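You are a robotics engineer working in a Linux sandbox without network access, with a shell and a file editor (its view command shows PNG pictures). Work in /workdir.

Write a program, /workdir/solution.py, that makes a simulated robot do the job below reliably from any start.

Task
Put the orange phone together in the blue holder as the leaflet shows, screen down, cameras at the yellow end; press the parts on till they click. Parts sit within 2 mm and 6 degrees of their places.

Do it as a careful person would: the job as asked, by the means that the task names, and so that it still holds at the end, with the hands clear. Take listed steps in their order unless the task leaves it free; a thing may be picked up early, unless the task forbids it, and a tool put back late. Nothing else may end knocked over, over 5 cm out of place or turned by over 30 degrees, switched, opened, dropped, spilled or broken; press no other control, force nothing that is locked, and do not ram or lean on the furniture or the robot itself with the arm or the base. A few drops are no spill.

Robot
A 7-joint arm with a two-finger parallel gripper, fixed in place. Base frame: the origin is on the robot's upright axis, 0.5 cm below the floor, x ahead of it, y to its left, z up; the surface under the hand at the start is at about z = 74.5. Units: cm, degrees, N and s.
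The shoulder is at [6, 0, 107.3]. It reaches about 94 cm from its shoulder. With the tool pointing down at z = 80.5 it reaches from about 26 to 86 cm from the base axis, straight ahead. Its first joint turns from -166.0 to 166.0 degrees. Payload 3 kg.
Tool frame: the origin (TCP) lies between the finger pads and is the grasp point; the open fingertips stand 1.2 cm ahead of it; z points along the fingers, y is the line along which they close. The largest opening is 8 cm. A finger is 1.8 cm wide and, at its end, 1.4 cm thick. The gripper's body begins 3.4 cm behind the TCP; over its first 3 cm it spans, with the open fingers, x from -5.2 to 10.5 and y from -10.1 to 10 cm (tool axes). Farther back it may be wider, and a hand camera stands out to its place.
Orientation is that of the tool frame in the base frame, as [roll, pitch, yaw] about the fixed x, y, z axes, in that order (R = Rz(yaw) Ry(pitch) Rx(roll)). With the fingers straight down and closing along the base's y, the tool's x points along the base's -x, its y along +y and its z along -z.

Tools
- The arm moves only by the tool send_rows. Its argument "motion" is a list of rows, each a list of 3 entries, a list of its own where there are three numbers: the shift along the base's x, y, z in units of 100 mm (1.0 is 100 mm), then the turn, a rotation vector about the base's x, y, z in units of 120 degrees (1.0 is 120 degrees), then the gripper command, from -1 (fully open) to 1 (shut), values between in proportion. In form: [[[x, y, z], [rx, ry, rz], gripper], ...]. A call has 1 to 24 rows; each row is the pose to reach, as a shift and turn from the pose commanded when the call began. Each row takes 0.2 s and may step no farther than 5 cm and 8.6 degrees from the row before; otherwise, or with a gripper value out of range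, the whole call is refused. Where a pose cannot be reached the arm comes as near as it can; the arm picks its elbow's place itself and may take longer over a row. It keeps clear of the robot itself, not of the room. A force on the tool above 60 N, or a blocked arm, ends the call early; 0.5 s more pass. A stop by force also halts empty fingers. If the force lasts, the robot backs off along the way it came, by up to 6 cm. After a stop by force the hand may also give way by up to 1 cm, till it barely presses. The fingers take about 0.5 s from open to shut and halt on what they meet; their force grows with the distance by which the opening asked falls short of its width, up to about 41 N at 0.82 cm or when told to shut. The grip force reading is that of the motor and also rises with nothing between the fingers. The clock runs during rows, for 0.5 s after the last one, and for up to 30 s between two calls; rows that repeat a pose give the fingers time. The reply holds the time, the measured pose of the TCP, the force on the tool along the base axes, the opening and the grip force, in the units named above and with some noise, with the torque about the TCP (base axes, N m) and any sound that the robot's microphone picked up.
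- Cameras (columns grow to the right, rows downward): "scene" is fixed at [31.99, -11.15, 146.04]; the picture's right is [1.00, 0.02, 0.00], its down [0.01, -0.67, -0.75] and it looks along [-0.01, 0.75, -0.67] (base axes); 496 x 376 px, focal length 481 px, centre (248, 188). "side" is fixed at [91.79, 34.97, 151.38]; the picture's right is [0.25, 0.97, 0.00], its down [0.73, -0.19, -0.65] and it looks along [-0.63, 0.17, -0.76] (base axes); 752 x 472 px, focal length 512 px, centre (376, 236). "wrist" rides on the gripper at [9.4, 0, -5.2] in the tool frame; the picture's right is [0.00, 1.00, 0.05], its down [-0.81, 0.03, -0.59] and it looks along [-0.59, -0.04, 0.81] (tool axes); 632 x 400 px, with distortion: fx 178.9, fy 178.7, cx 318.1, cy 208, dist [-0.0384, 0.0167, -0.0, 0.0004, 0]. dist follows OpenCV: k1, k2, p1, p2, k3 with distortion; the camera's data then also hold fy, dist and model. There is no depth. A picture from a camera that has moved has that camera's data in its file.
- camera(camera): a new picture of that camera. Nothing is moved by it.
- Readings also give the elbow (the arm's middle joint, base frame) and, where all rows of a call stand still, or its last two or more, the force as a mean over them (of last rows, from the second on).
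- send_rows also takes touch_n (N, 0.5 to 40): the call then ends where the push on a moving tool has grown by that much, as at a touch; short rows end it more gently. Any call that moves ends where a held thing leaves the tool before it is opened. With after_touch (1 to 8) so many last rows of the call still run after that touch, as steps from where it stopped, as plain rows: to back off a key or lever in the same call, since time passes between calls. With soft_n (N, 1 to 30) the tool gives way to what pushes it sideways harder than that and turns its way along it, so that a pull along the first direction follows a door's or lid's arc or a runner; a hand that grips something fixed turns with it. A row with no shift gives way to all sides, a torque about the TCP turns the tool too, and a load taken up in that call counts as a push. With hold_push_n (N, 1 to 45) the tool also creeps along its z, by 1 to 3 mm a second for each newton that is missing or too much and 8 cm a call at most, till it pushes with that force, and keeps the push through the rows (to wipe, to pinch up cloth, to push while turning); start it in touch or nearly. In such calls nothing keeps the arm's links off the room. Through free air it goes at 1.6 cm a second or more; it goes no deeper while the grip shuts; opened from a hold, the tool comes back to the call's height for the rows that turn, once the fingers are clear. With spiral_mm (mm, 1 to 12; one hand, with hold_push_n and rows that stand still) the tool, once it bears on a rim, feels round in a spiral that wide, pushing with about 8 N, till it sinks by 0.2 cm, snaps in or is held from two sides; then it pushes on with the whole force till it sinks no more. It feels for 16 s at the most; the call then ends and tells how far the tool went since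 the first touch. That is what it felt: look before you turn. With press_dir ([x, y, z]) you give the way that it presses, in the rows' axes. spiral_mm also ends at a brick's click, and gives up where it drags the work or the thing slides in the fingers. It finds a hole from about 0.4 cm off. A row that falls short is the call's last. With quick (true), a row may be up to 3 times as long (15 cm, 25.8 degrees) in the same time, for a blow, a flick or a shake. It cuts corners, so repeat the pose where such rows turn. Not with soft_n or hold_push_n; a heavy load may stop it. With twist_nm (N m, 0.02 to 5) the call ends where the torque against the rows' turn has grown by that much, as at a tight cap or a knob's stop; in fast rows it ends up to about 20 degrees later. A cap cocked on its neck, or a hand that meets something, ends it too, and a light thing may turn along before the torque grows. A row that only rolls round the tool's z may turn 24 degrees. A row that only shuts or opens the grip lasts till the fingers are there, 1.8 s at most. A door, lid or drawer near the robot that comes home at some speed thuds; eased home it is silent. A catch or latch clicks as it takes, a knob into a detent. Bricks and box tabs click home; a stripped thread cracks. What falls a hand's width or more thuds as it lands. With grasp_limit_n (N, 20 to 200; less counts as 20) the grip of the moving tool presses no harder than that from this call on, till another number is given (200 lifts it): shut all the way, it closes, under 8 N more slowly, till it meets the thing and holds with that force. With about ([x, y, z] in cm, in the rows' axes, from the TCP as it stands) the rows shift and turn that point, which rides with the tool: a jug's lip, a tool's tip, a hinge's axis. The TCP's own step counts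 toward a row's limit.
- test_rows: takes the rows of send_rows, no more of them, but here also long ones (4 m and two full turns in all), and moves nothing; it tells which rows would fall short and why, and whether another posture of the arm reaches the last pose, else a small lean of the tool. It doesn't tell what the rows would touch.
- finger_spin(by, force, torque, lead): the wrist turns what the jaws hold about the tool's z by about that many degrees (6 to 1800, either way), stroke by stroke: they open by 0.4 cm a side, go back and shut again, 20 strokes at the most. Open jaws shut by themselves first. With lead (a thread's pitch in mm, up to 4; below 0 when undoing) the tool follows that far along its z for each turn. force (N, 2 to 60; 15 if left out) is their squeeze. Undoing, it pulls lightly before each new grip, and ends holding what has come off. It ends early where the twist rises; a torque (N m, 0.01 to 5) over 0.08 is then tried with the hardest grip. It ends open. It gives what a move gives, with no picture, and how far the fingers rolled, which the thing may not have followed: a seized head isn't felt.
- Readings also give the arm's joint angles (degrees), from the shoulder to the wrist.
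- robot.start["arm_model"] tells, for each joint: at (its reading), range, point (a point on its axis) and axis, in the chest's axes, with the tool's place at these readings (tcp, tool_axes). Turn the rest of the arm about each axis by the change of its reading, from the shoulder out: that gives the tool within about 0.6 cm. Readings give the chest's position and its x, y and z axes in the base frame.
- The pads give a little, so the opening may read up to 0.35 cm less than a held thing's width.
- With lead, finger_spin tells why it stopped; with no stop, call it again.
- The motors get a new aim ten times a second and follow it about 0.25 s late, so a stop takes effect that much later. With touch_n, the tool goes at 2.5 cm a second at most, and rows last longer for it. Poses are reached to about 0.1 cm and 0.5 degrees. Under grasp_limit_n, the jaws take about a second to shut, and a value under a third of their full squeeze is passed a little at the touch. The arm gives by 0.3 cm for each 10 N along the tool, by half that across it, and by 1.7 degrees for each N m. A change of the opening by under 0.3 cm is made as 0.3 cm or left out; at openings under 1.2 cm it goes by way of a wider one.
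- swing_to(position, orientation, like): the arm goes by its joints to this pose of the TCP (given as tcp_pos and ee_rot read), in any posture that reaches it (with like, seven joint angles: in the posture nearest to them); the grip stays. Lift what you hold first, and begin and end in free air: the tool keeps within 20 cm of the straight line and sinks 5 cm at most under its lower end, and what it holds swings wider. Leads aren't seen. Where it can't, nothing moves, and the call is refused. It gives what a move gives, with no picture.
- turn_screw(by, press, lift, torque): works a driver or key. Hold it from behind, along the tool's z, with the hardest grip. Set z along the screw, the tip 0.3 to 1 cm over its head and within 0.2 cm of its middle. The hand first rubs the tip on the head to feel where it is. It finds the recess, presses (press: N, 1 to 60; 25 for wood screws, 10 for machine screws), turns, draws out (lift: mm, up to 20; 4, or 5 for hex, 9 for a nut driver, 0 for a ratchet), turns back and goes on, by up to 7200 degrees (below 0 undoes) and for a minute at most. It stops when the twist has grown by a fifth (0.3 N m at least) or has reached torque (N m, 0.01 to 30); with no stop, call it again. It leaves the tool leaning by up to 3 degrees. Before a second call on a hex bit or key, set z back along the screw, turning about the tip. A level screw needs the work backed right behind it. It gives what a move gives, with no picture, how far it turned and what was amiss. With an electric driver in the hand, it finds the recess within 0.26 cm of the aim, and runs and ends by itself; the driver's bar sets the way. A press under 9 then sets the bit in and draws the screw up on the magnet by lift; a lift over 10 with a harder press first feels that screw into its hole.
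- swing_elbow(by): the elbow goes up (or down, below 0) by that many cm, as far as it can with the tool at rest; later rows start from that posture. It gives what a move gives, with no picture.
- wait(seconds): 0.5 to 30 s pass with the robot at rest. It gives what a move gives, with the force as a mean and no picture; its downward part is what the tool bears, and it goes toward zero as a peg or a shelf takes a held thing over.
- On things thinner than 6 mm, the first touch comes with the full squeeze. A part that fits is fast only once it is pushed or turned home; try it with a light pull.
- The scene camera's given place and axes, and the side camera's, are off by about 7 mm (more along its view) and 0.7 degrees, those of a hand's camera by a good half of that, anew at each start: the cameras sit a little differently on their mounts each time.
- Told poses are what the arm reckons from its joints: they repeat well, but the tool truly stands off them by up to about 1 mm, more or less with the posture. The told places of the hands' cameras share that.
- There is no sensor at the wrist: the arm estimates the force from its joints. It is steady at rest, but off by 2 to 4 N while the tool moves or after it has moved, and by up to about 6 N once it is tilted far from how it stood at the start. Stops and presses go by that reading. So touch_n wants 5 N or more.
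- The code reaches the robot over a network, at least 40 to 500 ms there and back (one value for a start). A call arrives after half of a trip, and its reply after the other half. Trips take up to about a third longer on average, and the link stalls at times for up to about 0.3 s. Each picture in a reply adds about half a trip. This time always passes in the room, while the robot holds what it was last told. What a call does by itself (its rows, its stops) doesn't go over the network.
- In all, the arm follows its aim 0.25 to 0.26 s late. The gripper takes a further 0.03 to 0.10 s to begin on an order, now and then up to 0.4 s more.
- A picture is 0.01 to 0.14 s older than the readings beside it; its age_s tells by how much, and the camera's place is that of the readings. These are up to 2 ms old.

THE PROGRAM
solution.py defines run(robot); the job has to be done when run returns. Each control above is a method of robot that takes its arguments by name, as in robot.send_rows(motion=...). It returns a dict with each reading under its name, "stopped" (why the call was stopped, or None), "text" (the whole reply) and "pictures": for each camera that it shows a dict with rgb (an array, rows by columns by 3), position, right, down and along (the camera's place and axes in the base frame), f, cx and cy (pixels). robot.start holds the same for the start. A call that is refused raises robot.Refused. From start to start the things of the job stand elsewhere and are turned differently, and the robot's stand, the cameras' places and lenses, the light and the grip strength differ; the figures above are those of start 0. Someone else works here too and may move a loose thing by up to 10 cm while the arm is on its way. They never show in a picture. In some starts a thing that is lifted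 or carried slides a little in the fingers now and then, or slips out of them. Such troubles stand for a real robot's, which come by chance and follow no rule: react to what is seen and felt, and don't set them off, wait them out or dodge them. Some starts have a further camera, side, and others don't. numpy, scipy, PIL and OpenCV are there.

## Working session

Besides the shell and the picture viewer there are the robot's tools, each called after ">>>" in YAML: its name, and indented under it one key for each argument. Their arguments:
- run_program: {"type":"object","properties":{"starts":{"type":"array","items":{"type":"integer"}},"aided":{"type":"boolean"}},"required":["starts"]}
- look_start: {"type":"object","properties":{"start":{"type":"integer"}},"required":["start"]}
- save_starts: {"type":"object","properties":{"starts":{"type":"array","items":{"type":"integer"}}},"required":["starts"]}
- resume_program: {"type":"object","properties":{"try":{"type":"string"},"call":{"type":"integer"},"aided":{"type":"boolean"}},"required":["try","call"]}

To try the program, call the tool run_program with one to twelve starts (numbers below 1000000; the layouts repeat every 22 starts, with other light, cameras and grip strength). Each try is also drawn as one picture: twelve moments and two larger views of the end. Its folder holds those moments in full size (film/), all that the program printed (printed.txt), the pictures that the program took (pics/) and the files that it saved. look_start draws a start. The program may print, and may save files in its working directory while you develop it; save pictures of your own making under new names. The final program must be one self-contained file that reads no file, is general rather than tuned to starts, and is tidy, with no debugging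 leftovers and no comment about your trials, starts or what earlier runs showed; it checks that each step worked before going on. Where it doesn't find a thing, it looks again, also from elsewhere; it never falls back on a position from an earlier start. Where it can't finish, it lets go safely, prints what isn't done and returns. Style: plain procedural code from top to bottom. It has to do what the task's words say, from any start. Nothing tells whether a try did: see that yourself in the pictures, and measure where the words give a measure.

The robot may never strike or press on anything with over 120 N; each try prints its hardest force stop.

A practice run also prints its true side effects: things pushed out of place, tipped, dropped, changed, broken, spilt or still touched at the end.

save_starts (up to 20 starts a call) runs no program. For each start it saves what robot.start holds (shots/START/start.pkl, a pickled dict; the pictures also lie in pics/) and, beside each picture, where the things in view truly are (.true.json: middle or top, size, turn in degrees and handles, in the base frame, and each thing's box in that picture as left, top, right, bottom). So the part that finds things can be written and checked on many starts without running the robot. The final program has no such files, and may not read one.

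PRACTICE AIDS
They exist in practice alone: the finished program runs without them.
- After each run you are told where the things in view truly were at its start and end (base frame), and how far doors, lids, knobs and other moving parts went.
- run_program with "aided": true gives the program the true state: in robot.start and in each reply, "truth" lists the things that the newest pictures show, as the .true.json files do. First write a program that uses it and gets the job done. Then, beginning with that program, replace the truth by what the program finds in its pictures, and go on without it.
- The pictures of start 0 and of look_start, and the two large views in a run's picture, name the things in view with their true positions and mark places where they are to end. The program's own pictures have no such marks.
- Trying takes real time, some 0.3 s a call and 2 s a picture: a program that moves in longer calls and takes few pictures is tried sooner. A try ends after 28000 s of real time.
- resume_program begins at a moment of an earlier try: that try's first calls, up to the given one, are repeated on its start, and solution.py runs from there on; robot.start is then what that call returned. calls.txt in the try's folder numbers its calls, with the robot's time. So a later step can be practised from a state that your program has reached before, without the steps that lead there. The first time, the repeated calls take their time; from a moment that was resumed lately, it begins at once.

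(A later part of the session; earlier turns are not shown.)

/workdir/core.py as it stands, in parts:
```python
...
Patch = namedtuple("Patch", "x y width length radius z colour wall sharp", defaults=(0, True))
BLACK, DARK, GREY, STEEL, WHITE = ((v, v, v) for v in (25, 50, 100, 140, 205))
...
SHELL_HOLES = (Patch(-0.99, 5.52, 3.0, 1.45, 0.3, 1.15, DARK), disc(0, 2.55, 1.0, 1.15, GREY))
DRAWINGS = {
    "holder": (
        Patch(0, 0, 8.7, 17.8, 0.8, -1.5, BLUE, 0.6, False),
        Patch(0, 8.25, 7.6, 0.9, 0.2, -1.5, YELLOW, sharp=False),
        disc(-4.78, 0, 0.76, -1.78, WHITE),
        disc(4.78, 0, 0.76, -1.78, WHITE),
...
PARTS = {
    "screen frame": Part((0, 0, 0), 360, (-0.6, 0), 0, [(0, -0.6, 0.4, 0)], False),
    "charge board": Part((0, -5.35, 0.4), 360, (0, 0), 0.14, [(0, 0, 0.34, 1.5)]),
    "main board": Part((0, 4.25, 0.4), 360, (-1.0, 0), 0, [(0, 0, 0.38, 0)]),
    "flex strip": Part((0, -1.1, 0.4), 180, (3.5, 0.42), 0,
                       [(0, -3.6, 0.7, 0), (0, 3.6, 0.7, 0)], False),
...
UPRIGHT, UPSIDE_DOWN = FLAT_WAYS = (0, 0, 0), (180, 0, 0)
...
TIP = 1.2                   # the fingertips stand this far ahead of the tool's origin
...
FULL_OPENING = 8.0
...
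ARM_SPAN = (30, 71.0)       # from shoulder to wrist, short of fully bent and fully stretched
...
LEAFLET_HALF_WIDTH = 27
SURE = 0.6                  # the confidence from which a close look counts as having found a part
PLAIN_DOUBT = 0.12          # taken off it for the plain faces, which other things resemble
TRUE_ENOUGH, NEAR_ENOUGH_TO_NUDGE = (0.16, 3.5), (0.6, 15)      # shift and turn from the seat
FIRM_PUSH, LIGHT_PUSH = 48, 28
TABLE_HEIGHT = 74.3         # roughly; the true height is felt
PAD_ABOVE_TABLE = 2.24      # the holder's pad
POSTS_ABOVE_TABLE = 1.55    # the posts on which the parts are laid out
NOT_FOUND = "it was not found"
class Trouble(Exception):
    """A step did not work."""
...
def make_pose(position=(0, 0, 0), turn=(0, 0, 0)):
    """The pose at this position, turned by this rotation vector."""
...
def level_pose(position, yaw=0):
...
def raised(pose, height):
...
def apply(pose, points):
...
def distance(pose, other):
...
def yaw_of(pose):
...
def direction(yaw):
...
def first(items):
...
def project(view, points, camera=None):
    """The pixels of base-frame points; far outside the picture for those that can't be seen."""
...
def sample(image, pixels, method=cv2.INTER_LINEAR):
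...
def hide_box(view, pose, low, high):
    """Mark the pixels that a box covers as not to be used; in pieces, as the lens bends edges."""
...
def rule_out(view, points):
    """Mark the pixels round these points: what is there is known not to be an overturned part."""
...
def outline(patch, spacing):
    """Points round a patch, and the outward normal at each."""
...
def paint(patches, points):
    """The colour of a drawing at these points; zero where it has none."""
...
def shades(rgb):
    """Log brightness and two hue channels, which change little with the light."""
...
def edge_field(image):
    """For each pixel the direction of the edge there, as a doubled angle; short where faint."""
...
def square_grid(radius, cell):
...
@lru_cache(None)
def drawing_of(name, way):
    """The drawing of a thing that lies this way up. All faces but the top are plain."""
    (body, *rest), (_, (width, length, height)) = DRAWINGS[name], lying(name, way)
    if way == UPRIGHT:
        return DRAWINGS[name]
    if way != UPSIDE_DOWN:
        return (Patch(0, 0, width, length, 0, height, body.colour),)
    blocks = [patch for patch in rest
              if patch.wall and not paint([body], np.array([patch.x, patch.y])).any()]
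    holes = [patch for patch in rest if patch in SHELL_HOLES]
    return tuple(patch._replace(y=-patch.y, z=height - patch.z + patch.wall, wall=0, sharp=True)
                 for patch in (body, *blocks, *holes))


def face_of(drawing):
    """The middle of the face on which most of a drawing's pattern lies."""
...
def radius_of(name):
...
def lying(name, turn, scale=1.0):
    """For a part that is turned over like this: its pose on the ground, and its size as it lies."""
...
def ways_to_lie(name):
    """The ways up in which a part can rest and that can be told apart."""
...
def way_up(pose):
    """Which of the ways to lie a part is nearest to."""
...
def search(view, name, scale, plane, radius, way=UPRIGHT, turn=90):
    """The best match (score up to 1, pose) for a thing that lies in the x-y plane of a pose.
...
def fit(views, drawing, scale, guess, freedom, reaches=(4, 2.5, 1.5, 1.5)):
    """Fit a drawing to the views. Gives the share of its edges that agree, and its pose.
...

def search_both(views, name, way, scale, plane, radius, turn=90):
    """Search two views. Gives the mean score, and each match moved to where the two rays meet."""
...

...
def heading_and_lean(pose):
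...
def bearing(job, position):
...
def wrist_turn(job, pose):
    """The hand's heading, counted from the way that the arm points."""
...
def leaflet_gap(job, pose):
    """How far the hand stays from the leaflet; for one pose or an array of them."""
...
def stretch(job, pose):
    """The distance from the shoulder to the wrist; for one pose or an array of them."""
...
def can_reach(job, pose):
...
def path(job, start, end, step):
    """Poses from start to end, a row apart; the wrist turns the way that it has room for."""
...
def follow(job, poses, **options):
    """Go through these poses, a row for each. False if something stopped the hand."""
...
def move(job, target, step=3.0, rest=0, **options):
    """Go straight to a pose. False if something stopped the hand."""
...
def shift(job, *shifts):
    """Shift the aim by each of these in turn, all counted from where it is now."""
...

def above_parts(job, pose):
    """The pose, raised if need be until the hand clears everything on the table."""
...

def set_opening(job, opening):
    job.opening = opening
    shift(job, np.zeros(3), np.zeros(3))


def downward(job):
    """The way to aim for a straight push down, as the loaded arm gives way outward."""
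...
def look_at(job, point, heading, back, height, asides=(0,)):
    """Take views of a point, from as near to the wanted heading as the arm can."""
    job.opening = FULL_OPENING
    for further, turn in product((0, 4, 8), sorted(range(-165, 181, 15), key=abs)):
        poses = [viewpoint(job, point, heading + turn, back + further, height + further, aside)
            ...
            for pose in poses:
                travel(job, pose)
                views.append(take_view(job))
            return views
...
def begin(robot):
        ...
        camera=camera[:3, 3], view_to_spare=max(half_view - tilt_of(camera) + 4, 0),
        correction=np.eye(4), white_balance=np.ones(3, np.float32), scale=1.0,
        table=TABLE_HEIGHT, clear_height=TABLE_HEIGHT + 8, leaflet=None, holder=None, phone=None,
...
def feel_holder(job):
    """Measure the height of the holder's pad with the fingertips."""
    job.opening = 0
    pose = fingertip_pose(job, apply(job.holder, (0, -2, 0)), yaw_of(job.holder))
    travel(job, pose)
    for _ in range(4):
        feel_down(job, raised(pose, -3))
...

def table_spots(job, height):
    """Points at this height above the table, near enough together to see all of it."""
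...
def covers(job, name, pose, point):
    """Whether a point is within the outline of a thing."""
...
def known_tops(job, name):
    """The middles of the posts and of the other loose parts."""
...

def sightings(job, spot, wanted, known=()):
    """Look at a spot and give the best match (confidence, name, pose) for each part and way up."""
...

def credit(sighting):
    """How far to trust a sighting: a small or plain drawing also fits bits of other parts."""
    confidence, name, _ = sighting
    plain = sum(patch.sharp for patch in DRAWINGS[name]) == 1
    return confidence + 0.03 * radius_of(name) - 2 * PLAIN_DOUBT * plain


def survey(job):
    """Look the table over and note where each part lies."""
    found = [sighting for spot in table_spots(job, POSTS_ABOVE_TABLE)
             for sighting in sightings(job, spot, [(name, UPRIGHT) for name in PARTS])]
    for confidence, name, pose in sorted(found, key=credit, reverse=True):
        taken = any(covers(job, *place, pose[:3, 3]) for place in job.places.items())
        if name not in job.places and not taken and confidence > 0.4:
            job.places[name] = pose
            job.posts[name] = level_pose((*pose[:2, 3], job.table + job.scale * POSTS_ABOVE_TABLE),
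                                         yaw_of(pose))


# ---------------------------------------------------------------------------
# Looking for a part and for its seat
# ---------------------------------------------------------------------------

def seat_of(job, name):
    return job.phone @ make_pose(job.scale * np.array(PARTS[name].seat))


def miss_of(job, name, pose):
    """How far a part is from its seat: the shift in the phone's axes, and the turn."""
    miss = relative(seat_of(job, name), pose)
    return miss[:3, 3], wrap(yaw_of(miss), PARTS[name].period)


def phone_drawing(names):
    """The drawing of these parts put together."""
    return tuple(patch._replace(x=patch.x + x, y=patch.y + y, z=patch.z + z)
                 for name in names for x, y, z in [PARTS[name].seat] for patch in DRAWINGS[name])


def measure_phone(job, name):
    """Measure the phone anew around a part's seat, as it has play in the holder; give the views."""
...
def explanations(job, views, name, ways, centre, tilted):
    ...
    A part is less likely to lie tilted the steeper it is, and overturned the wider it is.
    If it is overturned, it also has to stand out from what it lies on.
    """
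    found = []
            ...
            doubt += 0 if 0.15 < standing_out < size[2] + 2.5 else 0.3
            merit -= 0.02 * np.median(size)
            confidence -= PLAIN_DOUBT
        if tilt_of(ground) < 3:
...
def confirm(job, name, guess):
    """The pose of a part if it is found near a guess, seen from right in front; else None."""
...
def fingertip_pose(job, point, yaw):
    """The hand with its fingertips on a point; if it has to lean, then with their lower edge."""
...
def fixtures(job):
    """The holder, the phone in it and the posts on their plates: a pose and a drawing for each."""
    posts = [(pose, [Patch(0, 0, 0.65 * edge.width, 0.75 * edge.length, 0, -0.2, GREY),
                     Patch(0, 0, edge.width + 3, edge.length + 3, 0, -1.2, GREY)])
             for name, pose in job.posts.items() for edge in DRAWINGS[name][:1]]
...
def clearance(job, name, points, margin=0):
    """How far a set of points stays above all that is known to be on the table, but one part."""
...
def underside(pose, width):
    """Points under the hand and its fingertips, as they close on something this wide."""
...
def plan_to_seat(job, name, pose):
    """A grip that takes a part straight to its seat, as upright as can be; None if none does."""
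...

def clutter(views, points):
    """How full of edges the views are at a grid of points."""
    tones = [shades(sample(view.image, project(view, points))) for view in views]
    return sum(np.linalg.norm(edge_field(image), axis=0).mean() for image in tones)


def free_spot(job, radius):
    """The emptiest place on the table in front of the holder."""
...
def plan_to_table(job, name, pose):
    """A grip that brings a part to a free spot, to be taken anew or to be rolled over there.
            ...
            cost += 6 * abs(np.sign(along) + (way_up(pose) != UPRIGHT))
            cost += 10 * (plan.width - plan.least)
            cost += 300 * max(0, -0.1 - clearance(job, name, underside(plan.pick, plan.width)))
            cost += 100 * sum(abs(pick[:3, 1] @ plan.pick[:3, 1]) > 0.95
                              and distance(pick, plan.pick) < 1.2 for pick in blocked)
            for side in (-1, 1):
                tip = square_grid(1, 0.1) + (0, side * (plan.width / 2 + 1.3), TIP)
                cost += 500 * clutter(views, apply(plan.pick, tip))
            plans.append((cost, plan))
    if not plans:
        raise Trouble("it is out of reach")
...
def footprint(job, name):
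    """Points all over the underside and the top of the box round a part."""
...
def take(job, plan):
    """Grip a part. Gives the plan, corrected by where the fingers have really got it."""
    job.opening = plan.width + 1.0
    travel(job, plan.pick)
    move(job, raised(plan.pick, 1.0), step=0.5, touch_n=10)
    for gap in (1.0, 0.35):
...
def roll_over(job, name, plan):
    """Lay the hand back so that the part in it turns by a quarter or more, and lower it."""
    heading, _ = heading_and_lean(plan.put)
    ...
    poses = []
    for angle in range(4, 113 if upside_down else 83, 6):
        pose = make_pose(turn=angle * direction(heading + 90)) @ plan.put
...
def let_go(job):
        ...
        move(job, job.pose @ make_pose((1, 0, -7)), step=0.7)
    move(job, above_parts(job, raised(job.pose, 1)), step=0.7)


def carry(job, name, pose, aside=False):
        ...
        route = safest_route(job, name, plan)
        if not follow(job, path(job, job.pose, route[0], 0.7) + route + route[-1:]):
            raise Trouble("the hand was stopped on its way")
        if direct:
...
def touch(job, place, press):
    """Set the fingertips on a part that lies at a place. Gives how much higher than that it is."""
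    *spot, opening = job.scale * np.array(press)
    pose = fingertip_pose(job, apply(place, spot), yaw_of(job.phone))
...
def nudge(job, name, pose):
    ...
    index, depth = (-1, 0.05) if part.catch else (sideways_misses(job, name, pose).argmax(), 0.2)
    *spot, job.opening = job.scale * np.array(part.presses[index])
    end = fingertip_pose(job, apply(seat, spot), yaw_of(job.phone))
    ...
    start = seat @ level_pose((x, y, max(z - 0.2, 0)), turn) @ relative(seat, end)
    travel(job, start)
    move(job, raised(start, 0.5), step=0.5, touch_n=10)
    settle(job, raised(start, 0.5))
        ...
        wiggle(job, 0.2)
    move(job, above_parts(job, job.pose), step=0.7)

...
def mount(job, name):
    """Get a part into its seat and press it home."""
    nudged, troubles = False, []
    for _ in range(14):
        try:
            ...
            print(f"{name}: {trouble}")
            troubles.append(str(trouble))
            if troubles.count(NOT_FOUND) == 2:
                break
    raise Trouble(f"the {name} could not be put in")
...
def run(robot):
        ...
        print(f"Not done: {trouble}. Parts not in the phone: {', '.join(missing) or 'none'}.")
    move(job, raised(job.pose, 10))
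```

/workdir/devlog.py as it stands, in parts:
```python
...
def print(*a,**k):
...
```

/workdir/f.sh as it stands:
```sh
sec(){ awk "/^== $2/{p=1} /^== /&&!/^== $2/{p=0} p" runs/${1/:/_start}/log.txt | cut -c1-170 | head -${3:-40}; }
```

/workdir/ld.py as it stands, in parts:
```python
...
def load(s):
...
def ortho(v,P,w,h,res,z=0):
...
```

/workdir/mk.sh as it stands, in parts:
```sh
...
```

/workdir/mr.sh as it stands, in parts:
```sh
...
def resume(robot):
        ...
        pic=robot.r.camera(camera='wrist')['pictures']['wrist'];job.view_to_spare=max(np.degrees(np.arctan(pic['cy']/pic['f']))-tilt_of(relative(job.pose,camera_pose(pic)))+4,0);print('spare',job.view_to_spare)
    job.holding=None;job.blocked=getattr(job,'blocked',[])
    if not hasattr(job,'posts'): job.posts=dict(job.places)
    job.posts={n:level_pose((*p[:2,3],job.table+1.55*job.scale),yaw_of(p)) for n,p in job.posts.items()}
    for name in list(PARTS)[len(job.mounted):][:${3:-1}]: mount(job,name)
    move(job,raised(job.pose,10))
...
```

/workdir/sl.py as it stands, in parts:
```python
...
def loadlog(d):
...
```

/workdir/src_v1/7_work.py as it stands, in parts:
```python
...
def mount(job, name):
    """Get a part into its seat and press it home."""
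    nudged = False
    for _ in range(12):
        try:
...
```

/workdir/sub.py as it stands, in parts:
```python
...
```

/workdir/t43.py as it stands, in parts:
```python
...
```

```bash
cd /workdir && cat > t44.py <<'E'
from sl import *
def weakest(vs,name,pose,scale):
    way=way_up(pose)
    if way==UPRIGHT: way=UPSIDE_DOWN;ground=pose
    else: ground=pose@np.linalg.inv(lying(name,way,scale)[0])
    dr=drawing_of(name,way)
    _,ground=fit(vs,dr,scale,ground,(.3,.3,.3,1,1,6))
    pts,nr=outline(dr[0],0.05);out=[]
    for v in vs:
        a,b=(shades(sample(v.image,project(v,apply(ground,scale*(pts+d*nr)))[None]))[0] for d in (-.1,.1))
        out.append([np.linalg.norm((a-b)[nr@direction(y)>.7].mean(0)) for y in (0,90,180,270)])
    return np.max(out,0).min(),np.mean(out,0).min()
L=loadlog('054:1037');txt=open('runs/054_start1037/log.txt').read()
o=[]
for m in re.finditer(r'  loc (\d+) (.*) \(.*tilt (\d+)',txt):
    i=int(m[1]);c=max(float(x) for x in re.findall(r'/(-?[\d.]+)',m[2]))
    if int(m[3])>60 and c>.56: l=L[i];o.append('%d:%s %.2f %.3f/%.3f'%(i,l['name'][:3],c,*weakest(views(l),l['name'],l['pose'],l['scale'])))
print('false',' | '.join(o))
L=loadlog('029:3')
for i in (4,6): l=L[i];print('true',weakest(views(l),l['name'],l['pose'],l['scale']))
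for r in sorted(glob.glob('runs/05[14]*')):
    L=loadlog(r);o=[]
    for n in ('memory module','large camera','vibration motor'):
        ls=[l for l in L if l['tag']=='l '+n and l['views'] and way_up(l['pose'])==UPRIGHT]
        if ls: l=ls[0];o.append('%.3f/%.3f'%weakest(views(l),n,l['pose'],l['scale']))
    print(r[5:],*o)
E
python t44.py
```

```text
false 44:mem 0.60 0.188/0.112 | 46:mem 0.60 0.019/0.016 | 52:mem 0.64 0.034/0.027 | 54:mem 0.61 0.064/0.045 | 58:mem 0.62 0.011/0.008 | 61:mem 0.60 0.025/0.018 | 65:mem 0.59 0.027/0.026 | 66:mem 0.58 0.019/0.018 | 68:mem 0.59 0.065/0.050 | 70:mem 0.58 0.021/0.013 | 76:mem 0.59 0.047/0.037 | 77:mem 0.57 0.061/0.044 | 80:mem 0.57 0.068/0.050 | 82:mem 0.58 0.044/0.031 | 88:mem 0.57 0.032/0.025 | 89:mem 0.59 0.013/0.012 | 100:mem 0.64 0.388/0.352 | 102:mem 0.57 0.045/0.044 | 103:mem 0.57 0.035/0.035 | 107:mem 0.61 0.012/0.008 | 109:mem 0.61 0.024/0.016 | 110:mem 0.59 0.017/0.011 | 113:mem 0.62 0.033/0.031 | 120:mem 0.59 0.008/0.007 | 121:mem 0.57 0.017/0.010 | 123:mem 0.61 0.056/0.041 | 127:mem 0.59 0.034/0.020 | 150:lar 0.57 0.180/0.118 | 155:lar 0.75 0.401/0.228 | 157:lar 0.81 0.698/0.593 | 159:lar 0.76 0.642/0.573 | 161:lar 0.65 0.431/0.421 | 163:lar 0.81 0.606/0.594 | 164:lar 0.82 0.660/0.579 | 166:lar 0.82 0.698/0.614 | 177:lar 0.57 0.449/0.424
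true (np.float32(0.4443373), np.float32(0.37202978))
true (np.float32(0.57675236), np.float32(0.52295357))
051_start1003 0.323/0.192 0.294/0.224 0.347/0.243
051_start1010 0.108/0.075 0.370/0.316 0.270/0.184
051_start1014 0.129/0.109 0.215/0.214 0.209/0.191
051_start1016 0.029/0.019 0.198/0.126 0.509/0.366
051_start1021 0.310/0.176 0.255/0.203 0.214/0.191
051_start1034 0.166/0.154 0.068/0.046 0.268/0.194
051_start1035 0.470/0.347 0.365/0.308 0.274/0.199
051_start1039 0.104/0.058 0.208/0.207 0.276/0.196
051_start74 0.170/0.161 0.170/0.119 0.295/0.279
054_start1008 0.065/0.042 0.359/0.195 0.274/0.215
054_start1013 0.537/0.326 0.234/0.202 0.252/0.213
054_start1023 0.093/0.054 0.322/0.251 0.102/0.101
054_start1026
054_start1037 0.043/0.029 0.067/0.047
054_start2001 0.195/0.132 0.332/0.294 0.300/0.229
054_start2002 0.171/0.091 0.236/0.223 0.329/0.271
054_start2009 0.062/0.037 0.175/0.100 0.300/0.246
054_start2010 0.109/0.104 0.199/0.183 0.309/0.253
```

```bash
cd /workdir && . ./f.sh; sec 054:1037 "large camera" 60 | grep -v "gf \|phone" | cut -c1-170 | sed -n 1,45p; python t43.py 054:1037 44,100,157,164 4
```

```text
== large camera call 821 t 1313.7
  loc 146  U0.20/0.23 D0.39/0.30 x0.52/0.43 y0.52/0.43 U~0.15/0.22 D~0.37/0.28 (63.96 37.29 75.53) 42.1 tilt 90   T[51.1, 35.8] -43/180 z[74.1, 74.6]
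  sight 147 0.31 (57.0 40.5) 0.50 (60.9 37.2) 0.55 (57.0 41.5) 0.55 (56.6 41.1)
  loc 148  U0.25/0.27 D0.45/0.36 x0.64/0.54 y0.64/0.54 U~0.18/0.28 D~0.46/0.36 (56.45 41.14 74.86) 41.9 tilt 90   T[51.1, 35.8] -43/180 z[74.1, 74.6]
  loc 149  U0.29/0.28 D0.44/0.35 x0.61/0.52 y0.61/0.52 U~0.25/0.32 D~0.45/0.36 (56.46 41.14 74.85) 132.3 tilt 90   T[51.1, 35.8] -43/180 z[74.1, 74.6]
  loc 150  U0.27/0.32 D0.56/0.46 x0.66/0.57 y0.66/0.57 U~0.34/0.34 D~0.55/0.45 (56.45 41.14 74.78) 132.2 tilt 90   T[51.1, 35.8] -43/180 z[74.1, 74.6]
  sight 151 0.25 (70.3 50.5) 0.48 (60.7 36.8) 0.44 (61.2 37.3) 0.44 (60.8 37.0)
  loc 152  U0.26/0.28 D0.55/0.46 x0.53/0.44 y0.53/0.44 U~0.14/0.26 D~0.55/0.45 (60.86 37.07 75.27) 41.7 tilt 180   T[51.1, 35.8] -43/180 z[74.1, 74.6]
  loc 153  U0.19/0.23 D0.50/0.40 x0.47/0.38 y0.47/0.38 U~0.11/0.27 D~0.49/0.39 (60.88 37.10 75.14) 43.2 tilt 180   T[51.1, 35.8] -43/180 z[74.1, 74.6]
  sight 154 0.42 (56.6 32.9) 0.76 (51.1 35.9) 0.54 (48.3 47.5) 0.54 (48.3 47.5)
  loc 155  U0.30/0.31 D0.85/0.75 x0.66/0.56 y0.66/0.56 (51.07 35.85 74.67) -42.2 tilt 180   T[51.1, 35.8] -43/180 z[74.1, 74.6]
  take 866 off 0.4 -0.3 -0.2 open 1.10/1.21 lean 27 wrist 9
  letgo 870 0.2 -0.3 12.1 [-1.1, 0.1, 2.3]
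  loc 157  U0.06/0.21 D0.91/0.81 x0.67/0.57 y0.67/0.57 (33.64 47.35 74.01) -26.9 tilt 180   T[33.7, 47.3] 64/180 z[73.4, 74.0]
  take 891 off -0.0 -0.1 -0.3 open 1.10/1.21 lean 27 wrist 3
  letgo 895 0.3 0.8 12.4 [-1.1, 0.5, 2.3]
  loc 159  U0.02/0.19 D0.86/0.76 x0.65/0.55 y0.65/0.55 (38.39 51.02 74.01) -26.4 tilt 180   T[38.4, 51.0] 155/180 z[73.4, 74.0]
  take 917 off 0.4 -0.4 -0.1 open 1.12/1.21 lean 27 wrist 6
  letgo 921 -0.5 -0.3 12.3 [-1.9, 0.6, 3.9]
  loc 161  U0.13/0.27 D0.41/0.31 x0.82/0.65 y0.82/0.65 U~0.07/0.11 D~0.55/0.45 (35.53 53.99 74.06) 57.7 tilt 90   T[35.8, 53.8] -122/91 z[73.4, 74.7]
  take 942 off 0.0 0.3 0.0 open 1.14/1.21 lean 27 wrist 87
  letgo 945 -0.4 -0.9 -15.6 [-2.0, 0.6, 1.7]
  loc 163  U0.12/0.22 D0.91/0.81 x0.59/0.47 y0.59/0.47 (30.18 59.38 74.01) -21.9 tilt 180   T[30.2, 59.4] -112/180 z[73.4, 74.0]
  loc 164  U0.20/0.27 D0.91/0.82 x0.56/0.46 y0.56/0.46 (30.20 59.36 74.01) -22.7 tilt 180   T[30.2, 59.4] -112/180 z[73.4, 74.0]
  take 970 off -0.4 0.4 -0.1 open 1.10/1.21 lean 27 wrist -0
  letgo 974 0.3 0.3 11.4 [-2.3, 1.8, 2.0]
  loc 166  U0.12/0.23 D0.92/0.82 x0.76/0.66 y0.76/0.66 (38.31 51.01 74.01) -29.3 tilt 180   T[38.3, 51.0] -29/180 z[73.4, 74.0]
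  take 997 off 0.3 -0.6 -0.2 open 1.12/1.21 lean 27 wrist 3
  letgo 1001 -0.5 -0.1 10.6 [-2.4, 0.9, 1.4]
  loc 168  U0.24/0.29 D0.39/0.30 x0.68/0.52 y0.68/0.52 U~0.04/0.24 D~0.55/0.46 (35.47 54.07 74.06) -25.1 tilt 90   T[35.8, 53.9] 64/90 z[73.5, 74.7]
  loc 169  U0.09/0.23 D0.06/-0.04 x0.70/0.52 y0.69/0.52 U~0.11/0.26 D~0.41/0.31 (35.47 54.06 74.06) 64.5 tilt 90   T[35.8, 53.9] 64/90 z[73.5, 74.7]
  loc 170  U0.09/0.21 D0.36/0.26 x0.64/0.52 y0.64/0.52 U~0.10/0.23 D~0.38/0.28 (35.42 54.06 74.06) -26.3 tilt 90   T[35.8, 53.9] 64/90 z[73.5, 74.7]
  sight 171 0.43 (43.5 62.6) 0.47 (40.3 44.6) 0.62 (38.7 45.4) 0.62 (38.7 45.4)
  loc 172  U0.09/0.21 D0.60/0.51 x0.57/0.51 y0.57/0.51 U~0.14/0.26 D~0.60/0.50 (39.93 44.69 75.19) -48.2 tilt 180   T[35.8, 53.9] 64/90 z[73.5, 74.7]
  loc 173  U0.27/0.31 D0.57/0.47 x0.49/0.39 y0.49/0.39 U~0.22/0.27 D~0.45/0.36 (41.62 42.82 75.21) 43.3 tilt 180   T[35.8, 53.9] 64/90 z[73.5, 74.7]
  loc 174  U0.16/0.21 D0.53/0.43 x0.48/0.39 y0.48/0.39 U~0.12/0.26 D~0.10/0.01 (41.65 42.81 75.12) 42.2 tilt 180   T[35.8, 53.9] 64/90 z[73.5, 74.7]
  sight 175 0.28 (41.1 42.5) 0.45 (40.3 44.7) 0.60 (35.0 53.6) 0.60 (35.0 53.6)
  loc 176  U0.16/0.29 D0.42/0.32 x0.70/0.54 y0.70/0.54 U~0.15/0.30 D~0.45/0.35 (35.50 54.11 74.06) 62.7 tilt 90   T[35.8, 53.9] 64/90 z[73.5, 74.7]
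  loc 177  U-0.06/0.17 D0.10/0.01 x0.70/0.56 y0.70/0.57 U~0.08/0.28 D~0.51/0.41 (35.94 53.73 74.06) 144.1 tilt 90   T[35.8, 53.9] 64/90 z[73.5, 74.7]
  loc 178  U0.04/0.21 D0.31/0.21 x0.67/0.56 y0.67/0.56 U~0.01/0.15 D~0.46/0.36 (35.43 53.95 74.06) -26.7 tilt 90   T[35.8, 53.9] 64/90 z[73.5, 74.7]
  sight 179 0.34 (49.7 56.6) 0.50 (46.6 50.5) 0.48 (35.6 53.9) 0.48 (35.6 53.9)
  loc 180  U0.26/0.23 D0.52/0.43 x0.57/0.48 y0.57/0.48 U~0.02/0.25 D~0.59/0.49 (48.01 48.63 75.14) 40.7 tilt 168   T[35.8, 53.9] 64/90 z[73.5, 74.7]
  loc 181  U0.30/0.25 D0.52/0.43 x0.50/0.41 y0.50/0.41 U~0.05/0.22 D~0.56/0.47 (46.32 50.56 75.12) 41.8 tilt 173   T[35.8, 53.9] 64/90 z[73.5, 74.7]
  loc 182  U0.29/0.32 D0.56/0.46 x0.26/0.16 y0.26/0.16 U~0.12/0.30 D~0.56/0.46 (46.31 50.54 75.14) 42.8 tilt 180   T[35.8, 53.9] 64/90 z[73.5, 74.7]
  sight 183 0.47 (35.0 53.9) 0.43 (27.2 65.9) 0.67 (34.8 54.0) 0.67 (34.8 54.0)
```

View /workdir/v/a.png

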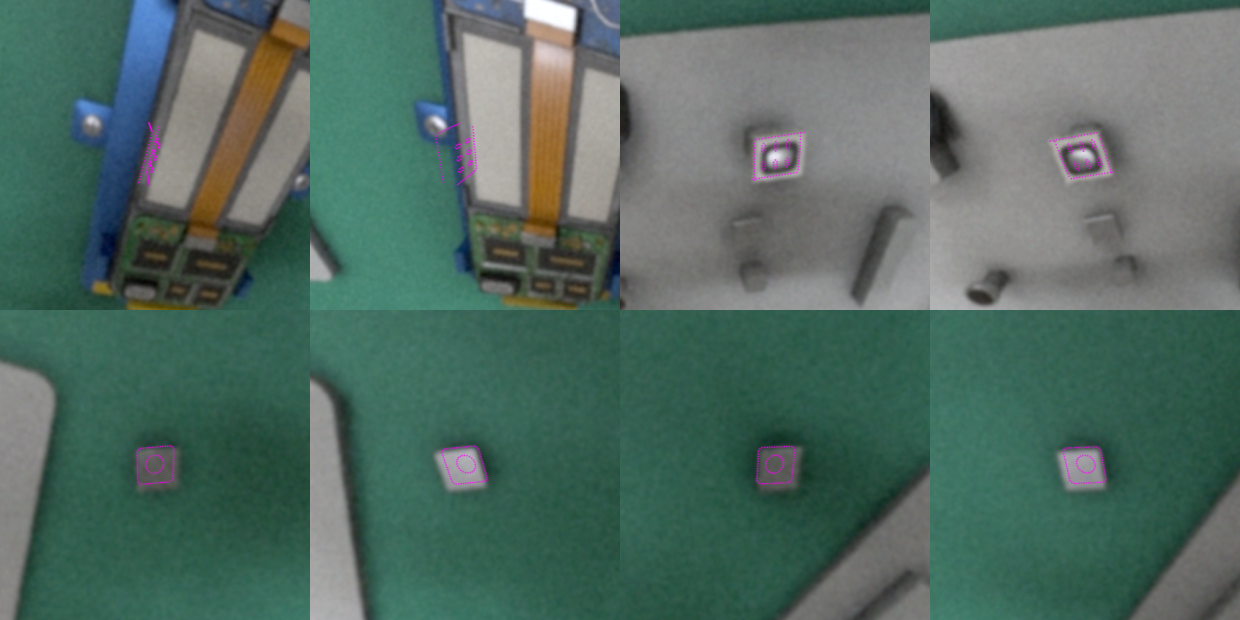

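```bash
cd /workdir && cp -r src src_v2 && python - <<'E'
from sub import *
# --- safe lifting
fun(5,'travel','''
def draw_up(job, height=0):
    """Raise the hand until it clears all that is on the table. Caught fingers are shut first."""
    target = above_parts(job, raised(job.pose, height))
    for attempt in range(4):
        if distance(job.pose, target) < 0.3 or move(job, target, step=0.5, touch_n=CAUGHT):
            return
        if attempt:
            set_opening(job, 0)
    raise Trouble("the fingers are caught")


def travel(job, target, opening):
    """Go to above a pose at a height that clears the parts, and round the leaflet if need be."""
    draw_up(job)
    start, end, job.opening = job.pose, above_parts(job, target), opening
    needed = min(leaflet_gap(job, start), leaflet_gap(job, end), 2.0) - 0.2
    stops = [start, end]
    for detour in (4, 8, 14, 20):
        if all(leaflet_gap(job, pose) > needed and stretch(job, pose) < ARM_SPAN[1] + 0.3
               for a, b in zip(stops, stops[1:]) for pose in path(job, a, b, 2.0)):
            break
        stops = [start, *(make_pose(-detour * direction(bearing(job, pose[:3, 3]))) @ pose
                          for pose in (start, end)), end]
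    for stop in stops[1:]:
        if not np.allclose(stop[:3], job.pose[:3], rtol=0, atol=(0.02, 0.02, 0.02, 0.3)):
            if not move(job, stop, rest=1):
                raise Trouble("the hand was stopped on its way")
''')
fun(5,'set_opening','')
sub(5,'''def above_parts(job, pose):''','''def set_opening(job, opening):
    job.opening = opening
    shift(job, np.zeros(3), np.zeros(3))


def above_parts(job, pose):''')
sub(5,'''    job.opening = FULL_OPENING
    for further''','''    for further''')
sub(5,'''                travel(job, pose)
''','''                travel(job, pose, FULL_OPENING)
''')
sub(6,'''    job.opening = 0
    pose = fingertip_pose(job, apply(job.holder, (0, -2, 0)), yaw_of(job.holder))
    travel(job, pose)
''','''    pose = fingertip_pose(job, apply(job.holder, (0, -2, 0)), yaw_of(job.holder))
    travel(job, pose, 0)
''')
sub(2,'''FIRM_PUSH, LIGHT_PUSH = 48, 28
''','''FIRM_PUSH, LIGHT_PUSH = 48, 28
CAUGHT = 25                 # the pull at which a rising hand counts as caught
''')
sub(7,'''    job.opening = plan.width + 1.0
    travel(job, plan.pick)
''','''    travel(job, plan.pick, plan.width + 1.0)
''')
sub(7,'''    move(job, above_parts(job, raised(job.pose, 1)), step=0.7)
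''','''    draw_up(job, 1)
''')
sub(7,'''        if not follow(job, path(job, job.pose, route[0], 0.7) + route + route[-1:]):
''','''        if not (move(job, route[0], step=0.5, touch_n=CAUGHT) and follow(job, route + route[-1:])):
''')
sub(7,'''    job.opening = opening
    travel(job, pose)
''','''    travel(job, pose, opening)
''')
sub(7,'''    *spot, job.opening = job.scale''','''    *spot, opening = job.scale''')
sub(7,'''    travel(job, start)
''','''    travel(job, start, opening)
''')
s=open('src/7_work.py').read();print(s.count('move(job, above_parts(job, job.pose), step=0.7)'))
open('src/7_work.py','w').write(s.replace('move(job, above_parts(job, job.pose), step=0.7)','draw_up(job)'))
sub(7,'''    move(job, raised(job.pose, 10))''','''    move(job, raised(job.pose, 10), step=0.5, touch_n=CAUGHT)''')

# --- survey
fun(6,'table_spots','''
def table_spots(job, height, spacing):
    """Points at this height all over the table, row by row."""
    z = job.scale * (height - PAD_ABOVE_TABLE)
    return apply(job.holder, [(x * (-1) ** row, y, z)
                              for row, y in enumerate(np.arange(spacing / 2 - 23, 12, spacing))
                              for x in np.arange(-36, 40, spacing)])
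''')
fun(6,'sightings','''
def sightings(job, spot, spacing, wanted, known=()):
    """Look round a spot and give the best match (confidence, name, pose) for each part and way up.

    The nearer together the spots are, the nearer the camera goes.
    """
    found = []
    for view in look_at(job, spot, yaw_of(job.holder) + 90, 0.75 * spacing, 1.33 * spacing):
        size = job.scale * np.array([3.6, 7.6, 0])
        hide_box(view, job.holder, -size - (0, 0, 1.5), size + (0, 0, 0.5))
        hide_box(view, job.leaflet, (-LEAFLET_HALF_WIDTH, 1, -1), (LEAFLET_HALF_WIDTH, 10, -1))
        rule_out(view, known)
        for name, way in wanted:
            score, pose = search(view, name, job.scale, level_pose(spot), 0.85 * spacing, way)
            share, pose = fit([view], drawing_of(name, way), job.scale, pose,
                              (0.3, 0.3, 0.1, 1, 1, 6))
            found.append(((2 * score + share) / 3 - PLAIN_DOUBT * (way != UPRIGHT), name,
                          pose @ lying(name, way, job.scale)[0]))
    return found
''')
fun(6,'survey','');fun(6,'credit','')
s=open('src/6_setup.py').read();open('src/6_setup.py','w').write(s.rstrip('\n')+'\n')
sub(6,'''        correction=np.eye(4),''','''        spacings=min(picture["f"] / 15, 12) * np.array([1, 0.7]),
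        correction=np.eye(4),''')
fun(7,'find','''
def credit(sighting):
    """How far to trust a sighting: a small or plain drawing also fits bits of other parts."""
    confidence, name, _ = sighting
    plain = sum(patch.sharp for patch in DRAWINGS[name]) == 1
    return confidence + 0.03 * radius_of(name) - 2 * PLAIN_DOUBT * plain


def survey(job):
    """Look the table over and note on which post each part lies; from nearer if one is missed."""
    for spacing in job.spacings:
        wanted = [(name, UPRIGHT) for name in PARTS if name not in job.places]
        found = [sighting for spot in table_spots(job, POSTS_ABOVE_TABLE, spacing) if wanted
                 for sighting in sightings(job, spot, spacing, wanted)]
        for confidence, name, guess in sorted(found, key=credit, reverse=True):
            taken = any(covers(job, *place, guess[:3, 3]) for place in job.places.items())
            if name not in job.places and not taken and confidence > 0.38:
                pose = confirm(job, name, guess)
                if pose is not None and way_up(pose) == UPRIGHT:
                    job.places[name] = job.posts[name] = pose


def find(job, name):
    """The pose of a part: where it was last, or else wherever it is found on the table."""
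    last = job.places.get(name, job.holder)
    for spacing in job.spacings:
        spots = table_spots(job, POSTS_ABOVE_TABLE / 2, spacing)
        near = np.append(last[:2, 3], spots[0, 2])
        guesses, tried = [(1, last)], []
        for spot in [near, *sorted(spots, key=lambda spot: np.linalg.norm(spot - near)), near]:
            if guesses:
                _, guess = max(guesses, key=lambda guess: guess[0] - distance(guess[1], last) / 100)
                pose = confirm(job, name, guess)
                if pose is not None:
                    return pose
                tried.append(guess)
            seen = sightings(job, spot, spacing, [(name, way) for way in ways_to_lie(name)],
                             known_tops(job, name) + [pose[:3, 3] for pose in tried])
            guesses += [(confidence, pose) for confidence, _, pose in seen if confidence > 0.42]
            guesses = [guess for guess in guesses if all(distance(guess[1], t) > 1 for t in tried)]
    raise Trouble(NOT_FOUND)
''')
# --- plain faces
sub(4,'''def search_both(''','''def faintest_side(views, patch, scale, pose):
    """The contrast across the one of a patch's four sides that shows least."""
    points, normals = outline(patch, 0.05)
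    sides = np.array([normals @ direction(yaw) > 0.7 for yaw in range(0, 360, 90)])
    places = apply(pose, scale * np.array([points - 0.1 * normals, points + 0.1 * normals]))
    steps = [np.subtract(*shades(sample(view.image, project(view, places)))) for view in views]
    return (np.linalg.norm(sides @ steps, axis=-1).max(0) / sides.sum(1)).min()


def search_both(''')
sub(7,'''    If it is overturned, it also has to stand out from what it lies on.
''','''    If it is overturned, it also has to stand out from what it lies on, and to show all its sides.
''')
sub(7,'''            merit -= 0.02 * np.median(size)
''','''            doubt += max(0, 0.12 - faintest_side(views, drawing_of(name, way)[0], job.scale, ground))
            merit -= 0.02 * np.median(size)
''')
sub(7,"0.75 * edge.length, 0, -0.2, GREY)","0.75 * edge.length, 0, -0.05, GREY)")
sub(7,"edge.length + 3, 0, -1.2, GREY)","edge.length + 3, 0, -1.1, GREY)")
fun(7,'clutter','''
def clutter(views, points):
    """How full of edges and of different colours the views are at a grid of points."""
    tones = [shades(sample(view.image, project(view, points))) for view in views]
    return sum(np.linalg.norm(edge_field(image), axis=0).mean() + np.linalg.norm(image.std((0, 1)))
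               for image in tones)
''')
sub(7,'''            for side in (-1, 1):
                tip = square_grid(1, 0.1) + (0, side * (plan.width / 2 + 1.3), TIP)
                cost += 500 * clutter(views, apply(plan.pick, tip))
            plans.append((cost, plan))
''','''            tips = np.vstack([square_grid(0.9, 0.1) + (0, side * (plan.width / 2 + 1.1), TIP)
                              for side in (-1, 1)])
            plans.append((cost + 600 * clutter(views, apply(plan.pick, tips)), plan))
''')
sub(7,'''    nudged, troubles = False, []
    for _ in range(14):''','''    nudged = False
    for _ in range(20):''')
sub(7,'''            troubles.append(str(trouble))
            if troubles.count(NOT_FOUND) == 2:
''','''            if str(trouble) == NOT_FOUND:
''')
E
sh mk.sh; awk 'length>100{print FILENAME":"FNR": "length": "$0}' src/*.py
cat > t45.py <<'E'
from sl import *
import core
r='054:1008';L=loadlog(r);S=pickle.load(open('runs/054_start1008/states.pkl','rb'));ims=[]
for i in (51,53,105,107):
    l=L[i];n=l['name'];job=SimpleNamespace(**pickle.loads(S[n][1]));vs=views(l)
    core.look_closely=lambda *a:vs;core.free_spot=lambda job,r:np.array([19.2,52.3,job.table])
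    job.blocked=[plan_to_seat(job,n,l['pose']).pick];c=level_pose(l['pose'][:3,3]);im=ortho(vs[0],c,10,10,.025,.6)
    for k,col in enumerate(((0,0,255),(0,255,255))):
        p=plan_to_table(job,n,l['pose']);job.blocked.append(p.pick)
        for s in (-1,1):
            q=apply(p.pick,[(x,s*(p.width/2+y),TIP) for x,y in ((-.9,.18),(.9,.18),(.9,1.58),(-.9,1.58))])-c[:3,3]
            cv2.polylines(im,[np.int32(200+q[:,:2]*(40,-40))],True,col,2-k)
        print(i,round(wrist_turn(job,p.pick)),round(p.width,2))
    ims.append(im)
mont(ims,4,'v/a.png',.75,['']*4)
E
python t45.py
```

```text
3
src/7_work.py:53: 101:             doubt += max(0, 0.12 - faintest_side(views, drawing_of(name, way)[0], job.scale, ground))
51 14 2.77
51 14 2.77
53 14 2.77
53 14 2.77
105 81 1.45
105 81 1.45
107 -98 1.45
107 -98 1.45
```

View /workdir/v/a.png

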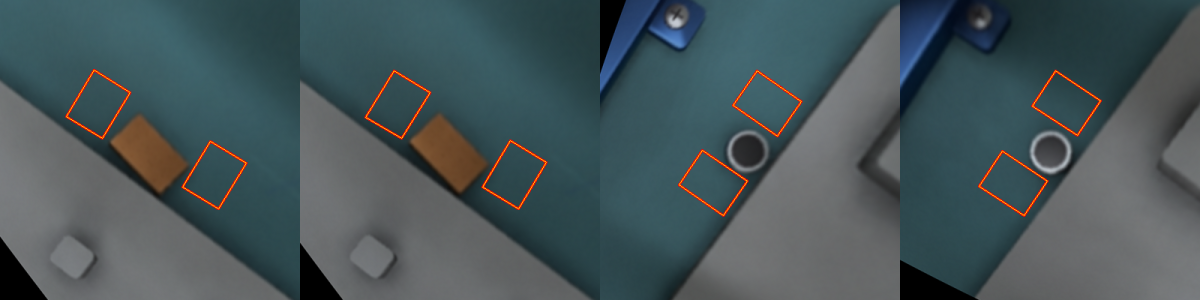

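```bash
cd /workdir && python - <<'E'
from sub import *
sub(7,"cost + 600 * clutter","cost + 300 * clutter")
sub(7,'''            doubt += max(0, 0.12 - faintest_side(views, drawing_of(name, way)[0], job.scale, ground))
''','''            contrast = faintest_side(views, drawing_of(name, way)[0], job.scale, ground)
            doubt += max(0, 0.12 - contrast)
''')
E
sh mk.sh; python t43.py 054:1037 161,168,170,177 1.6
```

```text
(no output)
```

View /workdir/v/a.png

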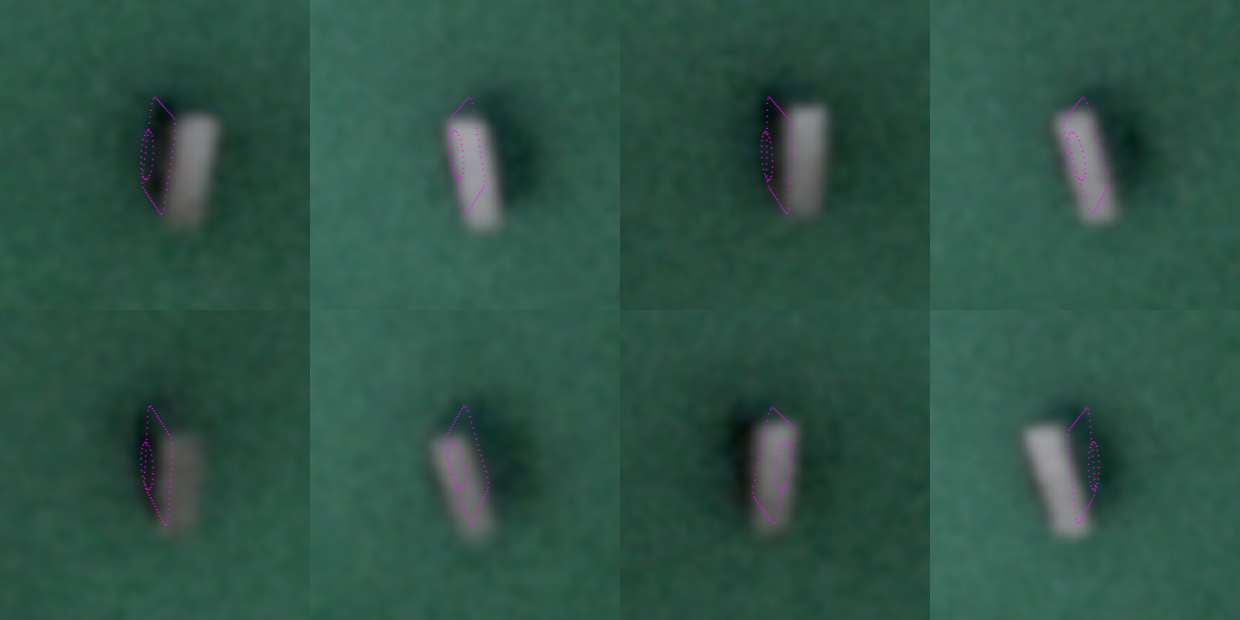

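```bash
cd /workdir && cat > t46.py <<'E'
from sl import *
import core
L=loadlog('054:1037');S=pickle.load(open('runs/054_start1037/states.pkl','rb'))
print([k for k in S if isinstance(k,int) and k>800])
for i in (157,161):
    l=L[i];n=l['name'];job=SimpleNamespace(**pickle.loads(S[n][1]))
    core.free_spot=lambda job,r:np.array([38,51,job.table])
    plan=plan_to_table(job,n,l['pose']);heading,_=heading_and_lean(plan.put);corners=apply(plan.held,footprint(job,n))
    print(i,'wrist',round(wrist_turn(job,plan.pick)),'held centre',corners.mean(0).round(2),corners.min(0).round(2),corners.max(0).round(2))
    for angle in range(58,113,6):
        pose=make_pose(turn=angle*direction(heading+90))@plan.put;pose[:3,3]=plan.put[:3,3]
        U=underside(pose,plan.width)
        tips,body,part=(clearance(job,n,p,.7) for p in (U[:32],U[32:],apply(pose,corners)))
        print(' ',angle,'tips %.2f body %.2f part %.2f up %.2f'%(tips,body,part,(pose@plan.held)[2,2]),can_reach(job,pose))
E
python t46.py
```

```text
[825, 880, 905, 931, 955, 984, 1011]
157 wrist 3 held centre [0.53 0.   1.14] [-0.14 -0.61  0.62] [1.2  0.61 1.67]
  58 tips 0.07 body 1.21 part 0.17 up -0.53 True
  64 tips 0.07 body 0.93 part 0.28 up -0.44 True
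  70 tips 0.08 body 0.64 part 0.40 up -0.34 True
  76 tips 0.11 body 0.15 part 0.53 up -0.24 True
  82 tips 0.15 body -0.53 part 0.68 up -0.14 True
  88 tips 0.21 body -1.20 part 0.83 up -0.03 True
  94 tips 0.29 body -1.83 part 0.96 up 0.07 True
  100 tips 0.37 body -2.43 part 1.07 up 0.17 True
  106 tips 0.47 body -2.98 part 1.18 up 0.28 True
  112 tips 0.59 body -3.48 part 1.30 up 0.37 True
161 wrist 87 held centre [ 0.38 -0.    0.85] [-0.14 -0.61  0.18] [0.91 0.61 1.52]
  58 tips 0.07 body 1.21 part 0.45 up 0.85 True
  64 tips 0.07 body 0.93 part 0.57 up 0.90 True
  70 tips 0.08 body 0.64 part 0.71 up 0.94 True
  76 tips 0.11 body 0.15 part 0.85 up 0.97 True
  82 tips 0.15 body -0.53 part 1.00 up 0.99 True
  88 tips 0.21 body -1.20 part 1.16 up 1.00 True
  94 tips 0.29 body -1.83 part 1.24 up 1.00 True
  100 tips 0.37 body -2.43 part 1.27 up 0.98 True
  106 tips 0.47 body -2.98 part 1.31 up 0.96 True
  112 tips 0.59 body -3.48 part 1.36 up 0.93 True
```

```bash
cd /workdir && python - <<'E'
from sub import *
fun(4,'drawing_of','''
def drawing_of(name, way):
    """The drawing of a thing that lies this way up. All faces but the top are plain."""
    if way == UPRIGHT:
        return DRAWINGS[name]
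    (body, *rest), (turned, _), faces = DRAWINGS[name], lying(name, way), []
    blocks = [patch for patch in rest
              if patch.wall and not paint([body], np.array([patch.x, patch.y])).any()]
    for patch in (body, *blocks, *(patch for patch in rest if patch in SHELL_HOLES)):
        x, y, z = apply(turned, (patch.x, patch.y, patch.z - patch.wall / 2))
        size = np.abs(turned[:3, :3]).round() @ (patch.width, patch.length, max(patch.wall, 0.06))
        faces.append(Patch(x, y, *size[:2], patch.radius * (way == UPSIDE_DOWN), z + size[2] / 2,
                           patch.colour))
    return tuple(faces)
''')
sub(7,'''    """Lay the hand back so that the part in it turns by a quarter or more, and lower it."""''','''    """Lay the hand back until the part in it will tip onto its next face, and lower it."""''')
sub(7,"113 if upside_down else 83","113 if upside_down else 53")
sub(7,'''            cost += 10 * (plan.width - plan.least)
''','''            cost += 10 * (plan.width - plan.least)
            cost += 100 * pose[:3, 2] @ direction(heading_and_lean(plan.pick)[0])     # top rolls up
''')
E
sh mk.sh; python t46.py | grep -v "^ " ; python - <<'E'
import sys;sys.path.insert(0,'/workdir')
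from core import *
print((make_pose(turn=90*direction(90))@np.array([-1,0,0,0])).round(2))
for n in ('flex strip','large camera','back shell','fingerprint reader'):
    for w in ways_to_lie(n)[1:]: print(n,w,[tuple(round(float(x),2) for x in p[:6]) for p in drawing_of(n,w)])
E
sed -i 's/core.inspect(job,n,level_pose(l\[.args.\]\[1\]))/core.inspect(job,n,level_pose(l["args"][1]),0)/' t14.py; python t14.py 054:1037 44,46,52,54,58,100,155,157,161,168,169,170,176,177 029:3 4,6 | cut -c1-170
```

```text
[825, 880, 905, 931, 955, 984, 1011]
157 wrist 3 held centre [0.53 0.   1.14] [-0.14 -0.61  0.62] [1.2  0.61 1.67]
161 wrist 87 held centre [ 0.38 -0.    0.85] [-0.14 -0.61  0.18] [0.91 0.61 1.52]
[-0. -0.  1.  0.]
flex strip (180, 0, 0) [(0.0, 0.0, 1.1, 6.0, 0.0, 0.69), (0.0, 3.58, 1.2, 0.53, 0.0, 0.3), (0.0, -3.58, 1.2, 0.53, 0.0, 0.3)]
flex strip (0, 90, 0) [(-0.3, 0.0, 0.06, 6.0, 0.0, 1.15), (0.21, -3.58, 0.3, 0.53, 0.0, 1.2), (0.21, 3.58, 0.3, 0.53, 0.0, 1.2)]
large camera (180, 0, 0) [(0.0, 0.0, 1.3, 1.3, 0.0, 0.6)]
large camera (90, 0, 0) [(0.0, 0.09, 1.3, 0.42, 0.0, 1.3)]
large camera (0, 90, 0) [(-0.09, 0.0, 0.42, 1.3, 0.0, 1.3)]
back shell (180, 0, 0) [(0.0, -0.0, 6.0, 13.6, 0.9, 1.0), (-0.99, -5.52, 3.0, 1.45, 0.3, 0.03), (0.0, -2.55, 1.0, 1.0, 0.5, 0.03)]
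fingerprint reader (180, 0, 0) [(0.0, -0.0, 1.4, 1.4, 0.7, 0.22)]
fingerprint reader (90, 0, 0) [(0.0, -0.07, 1.4, 0.2, 0.0, 1.4)]
fingerprint reader (0, 90, 0) [(0.07, 0.0, 0.2, 1.4, 0.0, 1.4)]
054:1037 44 memory mo T0 c0.60 d0.00 t90 U0.18/0.39 D0.25/0.15 x0.68/0.60 y0.60/0.50 U~0.18/0.38 D~0.28/0.19 2s
054:1037 46 memory mo T0 c0.51 d0.00 t90 U0.09/0.34 D0.22/0.13 x0.57/0.51 y0.51/0.48 U~0.10/0.34 D~0.27/0.17 1s
054:1037 52 memory mo T0 c0.56 d0.01 t90 U0.08/0.24 D0.28/0.18 x0.65/0.56 y0.58/0.48 U~-0.01/0.22 D~0.35/0.26 2s
054:1037 54 memory mo T0 c0.55 d0.01 t90 U0.09/0.26 D0.40/0.30 x0.55/0.46 y0.65/0.55 U~0.09/0.25 D~0.38/0.28 1s
054:1037 58 memory mo T0 c0.50 d0.00 t169 U0.12/0.34 D0.57/0.48 x0.31/0.22 y0.29/0.19 U~-0.05/0.20 D~0.59/0.50 1s
054:1037 100 memory mo T1 c0.64 d0.00 t176 U0.13/0.27 D0.68/0.59 x0.52/0.52 y0.56/0.50 U~0.18/0.33 D~0.73/0.64 1s
054:1037 155 large cam T180 c0.74 d0.00 t180 U0.30/0.31 D0.84/0.74 x0.57/0.46 y0.33/0.26 U~0.44/0.36 D~0.84/0.75 1s
054:1037 157 large cam T180 c0.81 d0.00 t180 U0.10/0.21 D0.90/0.81 x0.64/0.49 y0.62/0.47 1s
054:1037 161 large cam T91 c0.80 d0.01 t90 U0.14/0.27 D0.34/0.24 x0.97/0.80 y0.96/0.79 1s
054:1037 168 large cam T90 c0.78 d0.11 t90 U0.25/0.30 D0.37/0.27 x0.94/0.78 y0.95/0.78 1s
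054:1037 169 large cam T90 c0.81 d0.11 t90 U0.14/0.26 D0.04/-0.06 x0.98/0.81 y0.97/0.79 1s
054:1037 170 large cam T90 c0.75 d0.15 t90 U0.09/0.21 D0.29/0.19 x0.89/0.75 y0.89/0.75 1s
054:1037 176 large cam T90 c0.78 d0.11 t90 U0.18/0.31 D0.33/0.23 x0.92/0.78 y0.92/0.77 1s
054:1037 177 large cam T90 c0.79 d0.48 t90 U-0.07/0.18 D0.06/-0.03 x0.97/0.79 y0.96/0.78 1s
029:3 4 loudspeak T180 c0.83 d0.00 t180 U0.44/0.27 D0.93/0.83 x0.61/0.52 y0.59/0.49 1s
029:3 6 loudspeak T90 c0.73 d0.02 t90 U0.26/0.17 D-0.07/-0.17 x1.00/0.73 y0.71/0.55 U~0.28/0.20 D~0.20/0.10 1s
```

```bash
cd /workdir && python - <<'E'
from sub import *
sub(2,"PLAIN_DOUBT = 0.12 ","PLAIN_DOUBT = 0.15 ")
sub('mr.sh',"    job.holding=None;","    job.spacings=getattr(job,'spacings',np.array([11,7.7]))\n    job.holding=None;")
sub('mr.sh',"    job.posts={n:level_pose((*p[:2,3],job.table+1.55*job.scale),yaw_of(p)) for n,p in job.posts.items()}\n","")
E
sh mr.sh 054:1037 984
```

```text
runs/054_start1037 call 984
```

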